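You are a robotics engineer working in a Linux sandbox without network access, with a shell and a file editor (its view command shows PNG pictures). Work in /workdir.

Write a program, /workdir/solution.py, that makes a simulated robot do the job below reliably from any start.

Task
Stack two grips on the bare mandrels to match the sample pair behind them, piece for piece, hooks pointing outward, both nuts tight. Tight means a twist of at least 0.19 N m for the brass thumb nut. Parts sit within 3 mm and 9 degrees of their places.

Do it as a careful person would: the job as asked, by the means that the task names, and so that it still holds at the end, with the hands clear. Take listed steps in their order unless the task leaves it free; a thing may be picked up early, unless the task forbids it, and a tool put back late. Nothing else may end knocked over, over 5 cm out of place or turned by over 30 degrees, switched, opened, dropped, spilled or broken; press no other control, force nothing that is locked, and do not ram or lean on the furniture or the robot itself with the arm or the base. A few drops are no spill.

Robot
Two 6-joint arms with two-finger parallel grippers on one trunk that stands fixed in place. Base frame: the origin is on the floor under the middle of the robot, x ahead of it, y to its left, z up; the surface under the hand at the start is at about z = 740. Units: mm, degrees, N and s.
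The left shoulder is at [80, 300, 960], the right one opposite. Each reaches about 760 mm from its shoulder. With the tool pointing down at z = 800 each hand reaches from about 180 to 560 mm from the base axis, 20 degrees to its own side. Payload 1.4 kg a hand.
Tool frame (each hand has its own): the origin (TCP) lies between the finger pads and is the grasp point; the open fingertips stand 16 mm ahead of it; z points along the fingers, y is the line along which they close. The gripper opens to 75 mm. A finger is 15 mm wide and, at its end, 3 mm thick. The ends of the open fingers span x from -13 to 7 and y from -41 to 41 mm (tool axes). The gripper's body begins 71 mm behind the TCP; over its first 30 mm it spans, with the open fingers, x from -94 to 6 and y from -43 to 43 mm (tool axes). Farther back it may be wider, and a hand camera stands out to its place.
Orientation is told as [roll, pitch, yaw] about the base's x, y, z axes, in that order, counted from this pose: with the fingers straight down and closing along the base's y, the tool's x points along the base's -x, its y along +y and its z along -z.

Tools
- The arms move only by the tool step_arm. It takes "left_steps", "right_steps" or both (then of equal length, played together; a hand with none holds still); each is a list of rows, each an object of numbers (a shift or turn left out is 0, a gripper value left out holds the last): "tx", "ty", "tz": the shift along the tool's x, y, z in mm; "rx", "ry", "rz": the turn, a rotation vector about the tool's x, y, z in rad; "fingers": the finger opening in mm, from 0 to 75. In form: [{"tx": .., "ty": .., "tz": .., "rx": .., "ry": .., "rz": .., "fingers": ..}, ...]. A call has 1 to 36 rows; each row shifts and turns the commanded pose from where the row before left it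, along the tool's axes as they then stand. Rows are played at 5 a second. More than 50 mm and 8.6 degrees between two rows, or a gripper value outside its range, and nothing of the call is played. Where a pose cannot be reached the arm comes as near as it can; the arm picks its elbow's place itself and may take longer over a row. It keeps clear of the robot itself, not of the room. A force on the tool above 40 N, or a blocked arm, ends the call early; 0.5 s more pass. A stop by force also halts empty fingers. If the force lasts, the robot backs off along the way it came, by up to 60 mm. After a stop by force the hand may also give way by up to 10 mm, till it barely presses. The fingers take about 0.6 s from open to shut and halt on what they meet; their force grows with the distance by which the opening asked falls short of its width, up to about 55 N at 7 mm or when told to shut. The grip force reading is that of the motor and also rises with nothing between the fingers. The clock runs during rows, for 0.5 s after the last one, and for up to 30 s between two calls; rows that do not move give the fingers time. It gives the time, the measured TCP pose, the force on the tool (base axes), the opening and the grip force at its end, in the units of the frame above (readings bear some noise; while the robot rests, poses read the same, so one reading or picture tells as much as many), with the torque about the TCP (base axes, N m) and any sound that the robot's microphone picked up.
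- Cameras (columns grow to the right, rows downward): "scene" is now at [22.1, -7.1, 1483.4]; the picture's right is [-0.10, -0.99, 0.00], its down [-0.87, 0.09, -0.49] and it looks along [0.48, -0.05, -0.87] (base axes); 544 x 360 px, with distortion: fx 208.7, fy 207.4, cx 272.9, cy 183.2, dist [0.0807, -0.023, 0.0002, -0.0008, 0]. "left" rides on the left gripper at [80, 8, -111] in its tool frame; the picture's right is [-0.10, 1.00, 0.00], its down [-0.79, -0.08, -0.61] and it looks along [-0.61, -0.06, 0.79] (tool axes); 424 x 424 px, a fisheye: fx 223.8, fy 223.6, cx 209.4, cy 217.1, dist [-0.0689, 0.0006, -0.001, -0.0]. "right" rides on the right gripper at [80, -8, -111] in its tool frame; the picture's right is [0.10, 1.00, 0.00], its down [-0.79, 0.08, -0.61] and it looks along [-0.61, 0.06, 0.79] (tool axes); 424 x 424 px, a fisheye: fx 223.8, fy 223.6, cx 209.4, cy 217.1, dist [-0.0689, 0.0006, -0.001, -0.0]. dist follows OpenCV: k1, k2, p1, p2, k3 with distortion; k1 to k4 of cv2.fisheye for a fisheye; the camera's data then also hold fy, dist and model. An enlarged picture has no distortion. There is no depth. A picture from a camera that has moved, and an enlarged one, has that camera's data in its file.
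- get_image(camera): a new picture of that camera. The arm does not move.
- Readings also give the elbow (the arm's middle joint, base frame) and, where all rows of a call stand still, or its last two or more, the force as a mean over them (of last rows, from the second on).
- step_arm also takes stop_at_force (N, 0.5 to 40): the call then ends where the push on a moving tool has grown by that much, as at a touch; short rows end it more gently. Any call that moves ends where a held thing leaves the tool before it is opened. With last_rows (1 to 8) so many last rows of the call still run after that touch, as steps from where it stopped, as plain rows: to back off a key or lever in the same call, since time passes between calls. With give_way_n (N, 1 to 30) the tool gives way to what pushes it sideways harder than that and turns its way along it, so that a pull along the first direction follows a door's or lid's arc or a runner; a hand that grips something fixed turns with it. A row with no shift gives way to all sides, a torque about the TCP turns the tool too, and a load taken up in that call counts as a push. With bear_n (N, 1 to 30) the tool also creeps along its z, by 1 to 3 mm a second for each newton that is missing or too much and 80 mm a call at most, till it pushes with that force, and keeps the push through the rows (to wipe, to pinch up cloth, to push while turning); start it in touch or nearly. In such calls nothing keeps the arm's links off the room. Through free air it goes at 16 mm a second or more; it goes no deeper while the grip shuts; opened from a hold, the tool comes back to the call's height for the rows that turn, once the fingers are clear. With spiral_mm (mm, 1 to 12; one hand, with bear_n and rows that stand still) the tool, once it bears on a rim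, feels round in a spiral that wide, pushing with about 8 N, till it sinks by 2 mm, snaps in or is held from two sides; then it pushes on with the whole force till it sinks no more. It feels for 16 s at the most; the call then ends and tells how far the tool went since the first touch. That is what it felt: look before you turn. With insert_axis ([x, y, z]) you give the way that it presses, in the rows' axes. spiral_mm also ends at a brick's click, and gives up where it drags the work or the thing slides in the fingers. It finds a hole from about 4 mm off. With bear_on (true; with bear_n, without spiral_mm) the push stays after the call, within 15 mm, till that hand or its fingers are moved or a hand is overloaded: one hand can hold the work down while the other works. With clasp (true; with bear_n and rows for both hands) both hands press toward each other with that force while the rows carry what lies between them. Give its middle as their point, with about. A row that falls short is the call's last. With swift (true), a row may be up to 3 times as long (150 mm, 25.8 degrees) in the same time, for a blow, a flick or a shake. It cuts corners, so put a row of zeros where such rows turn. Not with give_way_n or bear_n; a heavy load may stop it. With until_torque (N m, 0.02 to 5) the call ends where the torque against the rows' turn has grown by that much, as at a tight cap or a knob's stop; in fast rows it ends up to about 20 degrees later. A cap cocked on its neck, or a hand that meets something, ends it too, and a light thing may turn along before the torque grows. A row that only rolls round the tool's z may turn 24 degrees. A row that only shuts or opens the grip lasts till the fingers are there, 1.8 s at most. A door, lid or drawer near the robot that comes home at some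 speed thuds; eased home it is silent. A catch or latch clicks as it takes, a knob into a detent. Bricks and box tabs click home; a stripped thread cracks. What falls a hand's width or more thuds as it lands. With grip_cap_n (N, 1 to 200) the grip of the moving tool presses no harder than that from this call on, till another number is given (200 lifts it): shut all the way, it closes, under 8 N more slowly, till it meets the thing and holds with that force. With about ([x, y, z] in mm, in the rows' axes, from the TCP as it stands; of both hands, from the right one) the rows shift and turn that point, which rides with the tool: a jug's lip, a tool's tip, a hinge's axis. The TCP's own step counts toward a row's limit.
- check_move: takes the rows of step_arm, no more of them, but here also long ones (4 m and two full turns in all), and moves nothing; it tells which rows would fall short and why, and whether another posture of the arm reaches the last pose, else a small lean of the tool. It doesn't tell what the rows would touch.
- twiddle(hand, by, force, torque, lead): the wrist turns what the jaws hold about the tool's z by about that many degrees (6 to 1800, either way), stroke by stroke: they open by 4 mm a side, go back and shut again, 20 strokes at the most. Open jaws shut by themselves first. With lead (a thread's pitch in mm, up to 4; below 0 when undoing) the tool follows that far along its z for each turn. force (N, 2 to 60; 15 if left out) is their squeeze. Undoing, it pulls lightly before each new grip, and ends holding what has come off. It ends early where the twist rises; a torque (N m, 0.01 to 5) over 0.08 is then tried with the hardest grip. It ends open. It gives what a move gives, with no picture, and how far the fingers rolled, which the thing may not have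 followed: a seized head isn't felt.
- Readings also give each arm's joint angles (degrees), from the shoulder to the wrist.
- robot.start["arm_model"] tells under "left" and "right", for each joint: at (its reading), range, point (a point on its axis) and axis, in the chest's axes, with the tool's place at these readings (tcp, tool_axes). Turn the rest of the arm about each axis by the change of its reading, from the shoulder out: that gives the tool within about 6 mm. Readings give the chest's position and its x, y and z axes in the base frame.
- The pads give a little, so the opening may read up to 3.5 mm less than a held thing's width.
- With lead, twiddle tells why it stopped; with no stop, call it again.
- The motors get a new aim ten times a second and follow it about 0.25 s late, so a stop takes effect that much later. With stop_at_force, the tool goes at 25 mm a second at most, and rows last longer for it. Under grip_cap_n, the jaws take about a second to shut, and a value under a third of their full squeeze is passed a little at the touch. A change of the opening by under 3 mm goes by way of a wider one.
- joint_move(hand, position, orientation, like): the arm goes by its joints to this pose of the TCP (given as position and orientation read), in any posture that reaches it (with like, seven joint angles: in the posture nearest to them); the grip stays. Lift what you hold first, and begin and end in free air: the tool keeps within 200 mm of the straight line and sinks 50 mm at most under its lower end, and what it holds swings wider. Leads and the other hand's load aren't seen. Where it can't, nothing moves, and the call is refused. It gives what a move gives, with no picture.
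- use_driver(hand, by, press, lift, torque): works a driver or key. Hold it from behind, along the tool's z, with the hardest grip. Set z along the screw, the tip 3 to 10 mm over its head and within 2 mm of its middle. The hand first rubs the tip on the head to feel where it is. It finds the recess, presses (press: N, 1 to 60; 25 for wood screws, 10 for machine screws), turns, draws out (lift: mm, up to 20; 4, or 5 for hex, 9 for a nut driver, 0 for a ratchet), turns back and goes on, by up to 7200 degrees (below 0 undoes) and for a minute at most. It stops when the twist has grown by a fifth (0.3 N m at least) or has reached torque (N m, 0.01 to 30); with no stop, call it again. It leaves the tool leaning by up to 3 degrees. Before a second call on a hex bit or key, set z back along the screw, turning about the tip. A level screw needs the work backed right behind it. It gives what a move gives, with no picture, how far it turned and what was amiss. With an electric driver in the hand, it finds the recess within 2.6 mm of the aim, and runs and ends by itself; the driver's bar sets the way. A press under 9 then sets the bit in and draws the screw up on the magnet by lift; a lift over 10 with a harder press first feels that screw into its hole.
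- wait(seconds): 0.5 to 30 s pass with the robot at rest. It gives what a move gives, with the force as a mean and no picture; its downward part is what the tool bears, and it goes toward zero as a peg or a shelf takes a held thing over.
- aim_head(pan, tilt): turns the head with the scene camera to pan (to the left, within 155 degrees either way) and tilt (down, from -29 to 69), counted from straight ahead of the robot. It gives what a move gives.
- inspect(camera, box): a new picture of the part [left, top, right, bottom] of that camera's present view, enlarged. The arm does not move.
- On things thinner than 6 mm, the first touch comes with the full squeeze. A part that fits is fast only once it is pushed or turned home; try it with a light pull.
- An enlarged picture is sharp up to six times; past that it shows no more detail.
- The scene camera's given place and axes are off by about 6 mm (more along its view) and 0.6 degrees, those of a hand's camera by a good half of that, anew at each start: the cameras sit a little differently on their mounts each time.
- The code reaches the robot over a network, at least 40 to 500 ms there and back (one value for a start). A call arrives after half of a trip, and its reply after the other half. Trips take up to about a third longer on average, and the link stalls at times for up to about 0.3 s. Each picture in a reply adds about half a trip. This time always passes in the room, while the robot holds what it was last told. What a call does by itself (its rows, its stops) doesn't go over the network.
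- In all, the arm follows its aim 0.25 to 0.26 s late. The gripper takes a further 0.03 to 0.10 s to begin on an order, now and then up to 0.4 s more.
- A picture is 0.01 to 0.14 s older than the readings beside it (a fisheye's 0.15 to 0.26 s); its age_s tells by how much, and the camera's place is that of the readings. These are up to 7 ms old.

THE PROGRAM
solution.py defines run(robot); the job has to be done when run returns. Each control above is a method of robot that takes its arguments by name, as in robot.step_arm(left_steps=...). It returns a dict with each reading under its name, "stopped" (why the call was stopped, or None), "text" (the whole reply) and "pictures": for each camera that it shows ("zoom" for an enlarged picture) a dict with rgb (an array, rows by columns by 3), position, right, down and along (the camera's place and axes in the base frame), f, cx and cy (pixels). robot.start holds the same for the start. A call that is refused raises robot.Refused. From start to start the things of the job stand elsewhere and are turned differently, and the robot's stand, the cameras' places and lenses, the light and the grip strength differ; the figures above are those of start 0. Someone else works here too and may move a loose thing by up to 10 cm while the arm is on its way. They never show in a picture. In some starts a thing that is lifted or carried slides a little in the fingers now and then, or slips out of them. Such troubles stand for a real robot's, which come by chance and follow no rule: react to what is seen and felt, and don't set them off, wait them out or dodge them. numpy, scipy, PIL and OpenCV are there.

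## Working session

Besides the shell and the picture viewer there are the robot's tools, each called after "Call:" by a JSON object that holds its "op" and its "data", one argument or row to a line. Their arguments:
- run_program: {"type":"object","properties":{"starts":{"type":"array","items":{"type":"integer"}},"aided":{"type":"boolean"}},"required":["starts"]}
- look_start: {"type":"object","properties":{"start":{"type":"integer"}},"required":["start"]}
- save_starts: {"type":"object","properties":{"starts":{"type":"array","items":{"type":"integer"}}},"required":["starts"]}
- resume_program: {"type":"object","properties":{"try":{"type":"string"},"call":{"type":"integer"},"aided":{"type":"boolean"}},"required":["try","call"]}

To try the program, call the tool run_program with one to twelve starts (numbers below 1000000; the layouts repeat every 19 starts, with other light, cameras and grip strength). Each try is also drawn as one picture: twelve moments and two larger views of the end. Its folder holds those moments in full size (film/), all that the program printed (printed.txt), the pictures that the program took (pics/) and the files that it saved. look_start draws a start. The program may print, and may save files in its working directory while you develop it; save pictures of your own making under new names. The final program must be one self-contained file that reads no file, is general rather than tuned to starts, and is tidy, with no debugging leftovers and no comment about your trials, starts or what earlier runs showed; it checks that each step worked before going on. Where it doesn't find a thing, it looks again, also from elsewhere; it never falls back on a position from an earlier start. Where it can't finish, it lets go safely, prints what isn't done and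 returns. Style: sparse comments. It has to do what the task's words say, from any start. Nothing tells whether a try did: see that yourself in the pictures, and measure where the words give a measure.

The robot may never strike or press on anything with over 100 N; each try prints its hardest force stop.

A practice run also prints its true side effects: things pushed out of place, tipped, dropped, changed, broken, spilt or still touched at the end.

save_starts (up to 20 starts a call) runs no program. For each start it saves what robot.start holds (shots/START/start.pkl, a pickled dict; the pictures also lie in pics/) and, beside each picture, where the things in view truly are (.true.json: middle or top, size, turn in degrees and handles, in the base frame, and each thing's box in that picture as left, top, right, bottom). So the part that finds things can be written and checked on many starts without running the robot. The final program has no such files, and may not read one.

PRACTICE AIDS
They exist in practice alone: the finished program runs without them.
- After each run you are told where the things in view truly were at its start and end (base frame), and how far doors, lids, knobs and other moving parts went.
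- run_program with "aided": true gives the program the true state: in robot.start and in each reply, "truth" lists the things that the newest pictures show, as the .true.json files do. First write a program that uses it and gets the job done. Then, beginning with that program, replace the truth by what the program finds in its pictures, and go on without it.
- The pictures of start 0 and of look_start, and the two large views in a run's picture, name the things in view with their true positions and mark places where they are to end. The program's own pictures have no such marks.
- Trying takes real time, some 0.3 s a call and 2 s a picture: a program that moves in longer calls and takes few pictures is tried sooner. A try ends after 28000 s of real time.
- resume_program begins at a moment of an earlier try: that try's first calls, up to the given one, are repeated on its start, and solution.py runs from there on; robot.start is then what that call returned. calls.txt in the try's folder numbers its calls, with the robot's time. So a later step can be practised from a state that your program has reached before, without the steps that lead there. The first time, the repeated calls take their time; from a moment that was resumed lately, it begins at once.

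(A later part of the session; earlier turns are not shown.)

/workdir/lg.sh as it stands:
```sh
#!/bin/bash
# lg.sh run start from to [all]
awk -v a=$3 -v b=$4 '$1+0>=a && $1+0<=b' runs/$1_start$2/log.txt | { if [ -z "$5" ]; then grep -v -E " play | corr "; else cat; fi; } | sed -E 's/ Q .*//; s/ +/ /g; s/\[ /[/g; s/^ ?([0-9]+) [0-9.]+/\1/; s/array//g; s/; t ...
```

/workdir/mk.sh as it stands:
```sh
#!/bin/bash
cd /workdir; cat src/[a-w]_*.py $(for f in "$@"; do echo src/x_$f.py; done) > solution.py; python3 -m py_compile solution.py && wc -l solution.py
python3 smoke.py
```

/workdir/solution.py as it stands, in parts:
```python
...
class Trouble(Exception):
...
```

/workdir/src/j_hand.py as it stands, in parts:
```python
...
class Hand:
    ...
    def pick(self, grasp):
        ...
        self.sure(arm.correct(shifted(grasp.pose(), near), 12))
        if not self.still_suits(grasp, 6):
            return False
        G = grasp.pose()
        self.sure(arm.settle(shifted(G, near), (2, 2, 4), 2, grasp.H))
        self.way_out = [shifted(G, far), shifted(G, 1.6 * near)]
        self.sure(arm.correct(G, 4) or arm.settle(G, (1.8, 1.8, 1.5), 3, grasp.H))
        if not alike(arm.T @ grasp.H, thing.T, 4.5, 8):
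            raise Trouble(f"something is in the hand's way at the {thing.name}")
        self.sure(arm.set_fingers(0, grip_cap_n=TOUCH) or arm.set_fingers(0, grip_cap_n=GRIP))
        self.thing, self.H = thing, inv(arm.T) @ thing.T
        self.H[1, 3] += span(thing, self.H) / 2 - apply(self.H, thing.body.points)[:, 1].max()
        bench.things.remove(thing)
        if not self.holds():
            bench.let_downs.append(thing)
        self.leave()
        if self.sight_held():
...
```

```bash
cd /workdir && W=170 ./lg.sh 039 19 80 92 all; cat src/f_arm.py
```

```text
80 play r 5 T [416.1 -404.2 808.7] lag [-0.9 1.7 -3.3] [0.6 0.1 -0. ] F [0.5 -0.1 -1.1] Mz -0.01 w 41.8
80 put at [420.3 -397.6] tilt 90 False
80 STEP real 195 [0, 0]
80 TRUE nuts [(90, [427.0, -396.0, 753.0])]
80 PICK right brass nut [420.3 -397.6] -120 TUMBLE ((0, 0, -1), 180, -30, 0) 10 way (([0., 0., 12.]), ([0. , 0. , 49.7]))
81 play r 19 T [426. -389.4 810.5] lag [0.5 -0.9 0.5] [0.6 -0.3 0.4] F [-8.2 -2.1 1.9] Mz 0.04 w 44.5
82 see brass nut True 0.49 tilt 89 off [1.8 -2.9 -6.7 -3.9 1.2 0.3] -> [-0. -2.9 0.3] d0019
83 play r 2 T [419.5 -392.4 809.2] lag [0.7 0.6 1.5] [-0. -0.3 0.6] F [-8.4 -0.5 0.9] Mz 0.07 w 44.5
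83 corr [-0.7 0.8 -1. ]
84 play r 4 T [417.8 -393.1 770.9] lag [0.6 2. 2.4] [0.3 0.2 0.1] F [-5.9 0.2 1.2] Mz 0.05 w 44.5
84 corr [-2.4 0.2 -1.5]
85 see brass nut True 0.49 tilt 88 off [2.2 1. -0.4 -0.5 0.4 -0.1] -> [0. 1. -0.1] d0020
86 play r 1 T [422.3 -395. 770.9] lag [-3.5 1.4 -3.7] [0.3 0.7 0.4] F [-5.5 -0.6 0.5] Mz 0.00 w 44.5
86 corr [1.6 -0.6 -1.5]
87 play r 3 T [424.7 -394.1 762.5] lag [2.1 0.7 4.3] [0. -0.7 0.4] F [-2.2 -0.1 3. ] Mz -0.05 w 44.5
87 corr [4. 0.3 2.1]
88 play r 1 T [425.1 -393.1 763. ] lag [4.6 1.3 4.4] [0.2 -1. 0. ] F [3.6 -0.4 0. ] Mz -0.05 w 44.5
88 corr [4.4 1.3 2.5]
89 play r 1 T [423.8 -395.3 762.8] lag [7.7 0.6 7.2] [0.3 -1.5 0. ] F [-2.1 1.7 3.8] Mz -0.05 w 44.5
89 corr [3.1 -0.9 2.3]
90 play r 1 T [424.6 -393.7 763.1] lag [8.3 0.7 7.7] [0.1 -1.6 0.3] F [7.1 1.5 0.9] Mz -0.13 w 44.3
90 corr [3.9 0.7 2.6]
90 TROUBLE something is in the hand's way at the brass nut
91 play r 2 T [424.1 -394.4 762.8] lag [7.8 0. 7.4] [0. -1.6 0.1] F [2.8 0.8 3. ] Mz -0.06 w 44.3
91 let go None
92 play r 2 T [428.9 -397. 763.8] lag [12.6 -2.7 8.4] [-1.1 -2.7 0.6] F [3.3 1.1 2.6] Mz -0.07 w 62.4


# -------------------------------------------------------------------- the arms

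OPEN = 75.0
HAND_SHADE = 0.22       # by how much parts look darker from the hand than from the head
STICK = np.array([0.12, 0.38, 0.24, 0.25, 0.32, 0.28])      # by how many degrees a joint trails its aim
FINEST = np.array([0.05, 0.1, 0.1, 0.12, 0.12, 0.3])
# Sections of a finger: z, front and back x, inner face, outer face at the front and at the back.
FINGER = [(-32, 6.3, -48.3, 2.25, 17.2, 12.0), (-8, 6.0, -25.8, 0.5, 7.6, 5.0),
          (14.5, 7.4, -6.3, -0.1, 2.7, 0.7), (16, 5.6, -2.6, -0.05, 2.0, 2.0)]


def finger(sign):
    rings = np.array([[[f, o, z], [b, ob, z], [b, i, z], [f, i, z]] for z, f, b, i, o, ob in FINGER])
    return Solid(rings if sign > 0 else (rings * [1, -1, 1])[:, ::-1], rims=False, gap=1.0, floor=False)


FINGERS = {1: finger(1), -1: finger(-1)}
PALM = Solid([oblong(z, 55, 60) + [-39, 0, 0] for z in (-101, -62)])


def fingers_at(T, opening):
    return [(body, T @ at(y=sign * opening / 2)) for sign, body in FINGERS.items()]


def read_pose(reply, side):
    roll, pitch, yaw = reply[side + "_orientation"]
    return pose(rot("z", yaw) @ rot("y", pitch) @ rot("x", roll) @ DOWN_TOOL, reply[side + "_position"])


def between(A, B, step, turn=6.0):
    """Poses on the straight way from A to B, without A."""
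    n = max(1, math.ceil(np.linalg.norm(B[:3, 3] - A[:3, 3]) / step),
            math.ceil(angle_between(A[:3, :3], B[:3, :3]) / turn))
    w = logm(A[:3, :3].T @ B[:3, :3])
    return [pose(A[:3, :3] @ expm(w * k / n), A[:3, 3] + (B[:3, 3] - A[:3, 3]) * k / n) for k in range(1, n + 1)]


def reachable(side, T):
    """T, or the pose next to it that lies inside the arm's limits."""
    q, spare = joints_for(side, T)
    inside = np.clip(q, np.maximum(Q_LOW + 1, [-180, -180, 22, -180, -180, -180]), Q_HIGH - 1)
    if np.all(inside == q) and wrist_room(q) > 2:
        return T
    inside[[1, 3]] -= (inside[2] - q[2]) / 2
    inside[3] += min(wrist_room(inside) - 2, 0)
    return chain(side, inside)[0]


def paced(poses, start, top=45.0):
    """Some of the poses, so spaced that the hand starts and ends gently."""
    chain_of = [start] + poses
    way = np.cumsum([max(np.linalg.norm(A[:3, 3] - B[:3, 3]), 5.6 * angle_between(A[:3, :3], B[:3, :3]))
                     for A, B in zip(chain_of, poses)])
    kept, last = [], 0.0
    for T, here, ahead in zip(poses, way, way[1:]):
        if ahead - last > min(top, 15 + 0.4 * min(last, way[-1] - here)):
            kept.append(T)
            last = here
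    return kept + poses[-1:]


class Slack:
    """Kalman estimate of how the hand's true pose differs from the motors' reading.

    The state holds errors of the arm's foot, of the joints and of the tool, and a remainder that
    only holds near the posture in which it was last seen."""

    SIGMA = np.array([7, 7, 3, .7, .7, .4] + [1.5] * 6 + [1, 1, 1, .4, .4, .4] + [.8, .8, .8, .2, .2, .2])

    def __init__(self, side):
        self.side, self.foot = side, at(60, 300 * SIDES[side], 960)
        self.x, self.P, self.q = np.zeros(24), np.diag(self.SIGMA ** 2), np.zeros(6)

    def fade(self, q):
        return np.r_[np.ones(18), np.full(6, math.exp(-np.linalg.norm(q - self.q) / 60))]

    def model(self, q, x):
        return moved(self.foot, x[:6]) @ inv(self.foot) @ moved(chain(self.side, q + x[6:12])[0], x[12:18] + x[18:])

    def true(self, T):
        q = joints_for(self.side, T)[0]
        return self.model(q, self.x * self.fade(q)) @ inv(chain(self.side, q)[0]) @ T

    def reading(self, T, rounds=3):
        X = T
        for _ in range(rounds):
            X = X @ inv(self.true(X)) @ T
        return pose(squared(X[:3, :3]), X[:3, 3])

    def predict(self, read, seen):
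        """The state at this posture, and where a thing seen from the tool lies, with its derivative."""
        q = joints_for(self.side, read)[0]
        fade = self.fade(q)
        x, P = self.x * fade, self.P * np.outer(fade, fade) + np.diag(self.SIGMA ** 2 * (1 - fade ** 2))
        T = self.model(q, x) @ seen
        H = np.stack([offset(T, self.model(q, x + 0.01 * e) @ seen) / 0.01 for e in np.eye(24)], 1)
        return q, x, P, T, H

    def spread(self, read, seen):
        _, _, P, _, H = self.predict(read, seen)
        return np.sqrt(np.diag(H @ P @ H.T))

    def learn(self, read, seen, known, noise):
        self.q, x, P, T, H = self.predict(read, seen)
        gain = P @ H.T @ np.linalg.inv(H @ P @ H.T + noise)
        self.x, self.P = x + gain @ offset(T, known), P - gain @ H @ P


class Arm:
    def __init__(self, robot, side):
        self.robot, self.side, self.slack = robot, side, Slack(side)
        self.take(robot.start)
        self.aim, self.aim_known = self.read, False
        self.opening = OPEN
        start = robot.start["pictures"][side]
        self.lens, self.given_mount = Lens(start), inv(self.read) @ camera_pose(start)
        self.mount_fix = np.eye(4)
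        self.failures = []

    def take(self, reply):
        self.read = read_pose(reply, self.side)
        self.joints = [float(a) for a in reply[self.side + "_joint angles"]]
        self.width = reply[self.side + "_grip_width"]
        self.torque = np.array(reply[self.side + "_wrist_torque"])
        return reply

    @property
    def T(self):
        return self.slack.true(self.read)

    @property
    def lag(self):
        return np.linalg.norm(self.read[:3, 3] - self.aim[:3, 3])

    def margin(self, T):
        return reach_margin(self.side, self.slack.reading(T, 1))

    def play(self, aims, **options):
        """Send the commanded pose through `aims`; tell why the call ended early, if it did."""
        rows = []
        for goal in aims:
            for T in between(self.aim, reachable(self.side, goal), 48.0, 8.3):
                D = inv(self.aim) @ T
                shift, turn = D[:3, 3].round(1), logm(D[:3, :3]).round(3)       # as finely as the robot takes them
                self.aim = self.aim @ pose(expm(turn), shift)
                values = [*shift, *turn, self.opening]
                rows.append(dict(zip(("tx", "ty", "tz", "rx", "ry", "rz", "fingers"), map(float, values))))
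        for k in range(0, len(rows), 36):
            reply = self.take(self.robot.step_arm(**{self.side + "_steps": rows[k:k + 36]}, **options))
            if reply["stopped"]:
                self.aim, self.aim_known = self.read, False
                return reply["stopped"]
        return None

    def follow(self, path, **options):
        return self.play([self.slack.reading(T) for T in path], **options)

    def correct(self, T, step=6.0):
        """Go straight to T, aiming each joint that has to move so far ahead as its friction takes."""
        path = [joints_for(self.side, X)[0] for X in between(self.read, self.slack.reading(T), step)]
        now, aim = (joints_for(self.side, X)[0] for X in (self.read, self.aim))
        way = np.sign(path[-1] - now)
        lead = way * np.clip(way * (aim - now), STICK, STICK + 0.3)
        lead = np.where(np.abs(path[-1] - now) > FINEST, lead, aim - path[-1])
        return self.play([chain(self.side, q + lead)[0] for q in path]) or ("it fell short" if self.lag > 25 else None)

    def settle(self, T, tolerance, tries, H=np.eye(4)):
        """Correct the hand's pose till the frame H on it is within `tolerance`, in its own axes, of its place."""
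        for _ in range(tries):
            if np.all(np.abs(offset(T @ H, self.T @ H)) <= [*tolerance, 1.5, 1.5, 1.5]):
                break
            stop = self.correct(T)
            if stop:
                return stop
        return None

    def jump(self, T):
        self.aim = self.slack.reading(T)
        angles = Rotation.from_matrix(self.aim[:3, :3] @ DOWN_TOOL).as_euler("xyz", degrees=True)
        reply = self.robot.joint_move(hand=self.side, position=self.aim[:3, 3].tolist(), orientation=angles.tolist(),
                                      like=self.joints)
        self.aim_known = not self.take(reply)["stopped"]

    def set_fingers(self, opening, rows=1, **options):
        self.opening = opening
        return self.play([self.aim] * rows, **options)

    def view_of(self, pic):
        view = View(pic)
        view.C, view.shade = self.T @ self.mount_fix @ inv(self.read) @ view.C, HAND_SHADE
        return view.behind(fingers_at(self.T, self.width) + [(PALM, self.T)])

    def wide(self):
        return self.view_of(picture(self.robot, self.side))

    def zoom(self, point, radius):
        d = apply(inv(self.T @ self.mount_fix @ self.given_mount), point)
        half = int(np.clip(self.lens.fx * math.atan2(radius, np.linalg.norm(d)), 30, 150))
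        u, v = np.clip(self.lens.project(d), half, [self.lens.w - half, self.lens.h - half]).astype(int).tolist()
        return self.view_of(picture(self.robot, self.side, [u - half, v - half, u + half, v + half]))

    def learn(self, fit, known, sigma):
        """Use a fitted thing whose pose is known to within `sigma`, in base axes; give back its pose thereafter."""
        seen, axes = inv(self.T) @ fit.T, np.kron(np.eye(2), known[:3, :3])
        noise = np.linalg.inv(fit.info / 9 + 1e-6 * np.eye(6)) + axes.T @ np.diag(np.square(sigma)) @ axes
        self.slack.learn(self.read, seen, known, noise)
        return self.T @ seen

    def find_fingers(self):
        """Learn where the camera truly sits from a picture of the open fingers."""
        view = self.zoom(apply(self.T, [0, 0, 3]), 58)
        view.screens = []
        body, T = Group(fingers_at(np.eye(4), OPEN)), self.T
        ray = unit(T[:3, 3] - view.C[:3, 3])
        fits = [refine([view], body, search(view, body, [shifted(T, d * ray)], 40, 1, 1)[0],
                       [4, 4, 4, .3, .3, .3], (3, 3, 2, 1.5, 1), T) for d in range(-15, 16, 3)]
        best = max(fits, key=lambda f: f.score)
        if best.score > 0.4:
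            self.mount_fix = inv(best.T) @ T @ self.mount_fix
        return best.score > 0.4
```

```bash
cd /workdir && cat src/k_job.py src/x_run.py
```

```text
class Job:
    def __init__(self, robot):
        self.bench = Bench(robot)
        self.hands = {side: Hand(robot, side, self.bench) for side in SIDES}
        self.arms = [hand.arm for hand in self.hands.values()]

    def use(self, arm=None):
        """Park the hands, but for that of the given arm."""
        for hand in self.hands.values():
            if hand.arm is not arm:
                hand.park()
        return self.hands[arm.side] if arm else None

    def nearest(self, p):
        return self.use(self.hands["left" if p[1] > 0 else "right"].arm)

    def prepare(self):
        for hand in self.hands.values():
            hand.arm.find_fingers()
            hand.arm.jump(park_pose(hand.side))
            hand.parked = True
        if not any(self.bench.find_plates(*head) for head in ((0, 58), (20, 52), (-20, 52), (0, 45))):
            raise Trouble("the fixture and the sample were not found")
        views = self.bench.survey(False)
        for arm in self.arms:
            self.use(arm).get_bearings()
        self.bench.look_for_missing(itertools.chain(views, self.look_outs(self.bench.plate[:3, 3])))

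    def look_outs(self, around):
        """Views of the bench from the hands, the first of them near a given point."""
        points = [apply(self.bench.plate, [x, y, 0]) for x in (-140, 30, 170) for y in range(-400, 401, 160)]
        for p in sorted(points, key=lambda p: np.linalg.norm(p - around)):
            hand = self.nearest(p)
            hand.arm.opening, side = OPEN, hand.side
            if hand.go_near(pose(tool_axes(azimuth(side, p), 10), p - 50 * outward(side, p) + 220 * UP)):
                yield hand.arm.zoom(p, 170)

    def takers(self, thing):
        """The grasps that bring a thing, once it stands, straight to the stack that needs its kind soonest."""
        stacks = [s for s in self.bench.stacks if thing.kind in s.wanted]
        stack = min(stacks, key=lambda s: s.wanted.index(thing.kind), default=None)
        return direct_grasps(self.bench.room(thing, stack), self.arms, stack, thing) if stack else []

    def restaging(self, thing, takers):
        """The cheapest grasp for moving a thing to a better spot, and its cost."""
        bench, ways = self.bench, [(NO_WAY, None)]
        room, later = bench.room(thing), bench.room(thing, finished=True)
        for arm in self.arms:
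            for cost, grasp in cheapest(any_grasps([arm], thing), lambda g: g.weigh(room)):
                ways.append((cost + 4 + put_down(later, bench.plate, arm, thing, grasp.H, takers)[0], grasp))
        return min(ways, key=lambda w: w[0])

    def restage(self, thing):
        takers = self.takers(thing)
        cost, grasp = self.restaging(thing, takers)
        if cost < NO_WAY and self.use(grasp.arm).pick(grasp):
            self.use(grasp.arm).put(takers)
        return cost < NO_WAY

    def options(self, stack, thing):
        """The best way to start bringing a thing to a stack: its cost, the grasp, and who is to take over."""
        room = self.bench.room(thing)
        direct = direct_grasps(self.bench.room(thing, stack), self.arms, stack, thing)
        cost, grasp = (cheapest(direct if thing.upright else [], lambda g: g.weigh(room)) or [(NO_WAY, None)])[0]
        if cost > 5 + min((g.cost for g in direct), default=0):
            return min((cost, grasp, None), (*self.restaging(thing, direct), direct), key=lambda w: w[0])
        return cost, grasp, None

    def grasp_cost(self, thing, room, limit=NO_WAY):
        return (cheapest(any_grasps(self.arms, thing), lambda g: g.weigh(room), limit=limit) or [(NO_WAY,)])[0][0]

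    def clear_early(self):
        """Move a thing that is on the fixture or that the growing stacks would put out of reach, if there is one."""
        bench = self.bench
        now, later = Room(bench.fixed()), Room(bench.fixed(finished=True))
        for thing in bench.things:
            if lies_over(PLATE, [(PLATE, bench.plate)], thing.middle) and (self.restage(thing) or self.make_way(thing)):
                return True
            if thing.checked is not thing.T and np.linalg.norm((thing.T - bench.plate)[:2, 3]) < 260:
                cost = self.grasp_cost(thing, later, 16)
                if cost > 8 and cost > self.grasp_cost(thing, now, 16) + 5 and self.restage(thing):
                    return True
            thing.checked = thing.T
        return False

    def make_way(self, thing):
        """Move what hinders grasping a thing, or else draw the thing away; tell whether that was done."""
        bench = self.bench
        for other in sorted(bench.things, key=lambda t: np.linalg.norm(t.middle - thing.middle))[1:5]:
            room = Room(bench.fixed() + [(t.body, t.T) for t in bench.things if t not in (thing, other)])
            if self.grasp_cost(thing, room, 25) < NO_WAY and self.restage(other):
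                return True
        way = drag_way(bench.room(thing), self.arms, thing)
        if way:
            self.use(way[0]).drag(thing, *way[1:])
        return way is not None

    def get_at(self, things):
        """Do something about things none of which can be grasped."""
        if not any(self.make_way(thing) for thing in things):
            unsure = [thing for thing in things if not thing.sure]
            if not unsure:
                self.bench.forget(things[0])
                raise Trouble(f"there is no way to get the {things[0].name}")
            self.nearest(unsure[0].middle).look_at(unsure[0])

    def step(self):
        bench = self.bench
        for stack in bench.stacks:
            if not stack.wanted and not stack.tight:
                stroke = nut_stroke(bench.room(None, stack), self.arms, stack)
                if stroke is None:
                    raise Trouble(f"the {stack.side} nut cannot be turned")
                return self.use(stroke[0]).screw(stack, *stroke[1:])
        if self.clear_early():
            return None
        pairs = [(stack, thing) for stack in bench.stacks for thing in bench.things if stack.wanted[:1] == [thing.kind]]
        if not pairs:
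            raise Trouble("the next piece is not to be seen")
        cost, grasp, takers, stack = min(((*self.options(*pair), pair[0]) for pair in pairs), key=lambda c: c[0])
        if cost == NO_WAY:
            return self.get_at([thing for _, thing in pairs])
        hand = self.use(grasp.arm)
        if hand.pick(grasp) and (takers or not hand.thread(stack)):
            hand.put(takers or self.takers(hand.thing))
        return None

    def withdraw(self):
        """Empty the hands and take them out of the way."""
        for hand in self.hands.values():
            if not hand.parked:
                hand.arm.play([hand.arm.aim] * 2)
                if hand.holds():
                    hand.put(self.takers(hand.thing))
                else:
                    hand.let_go()
        self.use()

    def recover(self):
        around = next((hand.arm.T for hand in self.hands.values() if not hand.parked), self.bench.plate)[:3, 3]
        self.withdraw()
        self.bench.look_for_missing(itertools.chain(self.bench.survey(True), self.look_outs(around)))

    def attempt(self, action):
        """Tell whether an action went through without trouble."""
        try:
            action()
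        except (Trouble, self.bench.robot.Refused) as trouble:
            print(f"Trouble: {trouble}.")
            return False
        return True

    def work(self):
        """Go on step by step till the job is done or too many troubles have come without headway."""
        stacks, troubles, fine = self.bench.stacks, collections.Counter(), True
        for _ in range(250):
            headway = sum(stack.count + stack.tight for stack in stacks)
            if troubles[headway] == 12 or all(stack.tight for stack in stacks):
                break
            fine = self.attempt(self.step if fine else self.recover)
            troubles[headway] += not fine

    def report(self):
        for stack in self.bench.stacks:
            if stack.wanted:
                print(f"Not done: the {stack.side} grip lacks {', '.join(map(' '.join, stack.wanted))}.")
            elif not stack.tight:
                print(f"Not done: the {stack.side} nut is not tight.")
            elif not self.bench.looks_right(stack):
                print(f"The {stack.side} grip is stacked and tight, but could not be seen to match the sample.")


def run(robot):
    job = Job(robot)
    if not any(job.attempt(job.prepare) for _ in range(2)):
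        print("Not done: nothing is stacked.")
        return
    job.work()
    if not any(job.attempt(job.withdraw) for _ in range(4)):
        print("Not done: the hands are not clear.")
    job.report()
```

```bash
cd /workdir && export OMP_NUM_THREADS=1 && python3 - <<'E'
p='src/j_hand.py'
s=open(p).read()
a='''raise Trouble(f"something is in the hand's way at the {thing.name}")'''
b='''raise Trouble(f"the fingers did not come to their place at the {thing.name}")'''
assert s.count(a)==1
open(p,'w').write(s.replace(a,b))
E
./mk.sh run && diff solution.py old/final_v1.py; cp solution.py old/final_v2.py; grep -n "Trouble(" solution.py | cut -c1-150; df -h /workdir | tail -1; du -sh runs
```

```text
2294 solution.py
undefined: set()
unknown attrs: set()
smoke ok
   0    0.0 /tmp/smoke

1908c1908
<             raise Trouble(f"the fingers did not come to their place at the {thing.name}")
---
>             raise Trouble(f"something is in the hand's way at the {thing.name}")
1598:class Trouble(Exception):
1809:            raise Trouble(f"the {self.side} arm stopped: {stop}")
1827:            raise Trouble(f"no free way for the {self.side} arm")
1862:            raise Trouble(f"the {self.thing.name} is not between the fingers")
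1874:            raise Trouble(f"the {thing.name} is not where it was")
1908:            raise Trouble(f"the fingers did not come to their place at the {thing.name}")
1931:                raise Trouble(f"no room to put the {thing.name} down")
1943:            raise Trouble(f"the {thing.name} is not between the fingers")
1976:            raise Trouble("the fixture is not seen from the hand")
2050:            raise Trouble(f"the {thing.name} is not on its mandrel")
2069:        raise Trouble("the nut is not between the fingers")
2111:            raise Trouble(f"the {stack.side} nut does not get tight")
2136:            raise Trouble("the fixture and the sample were not found")
2217:                raise Trouble(f"there is no way to get the {things[0].name}")
2226:                    raise Trouble(f"the {stack.side} nut cannot be turned")
2232:            raise Trouble("the next piece is not to be seen")
/dev/vda        252G  4.1G   78G   6% /
2.7G	runs
```

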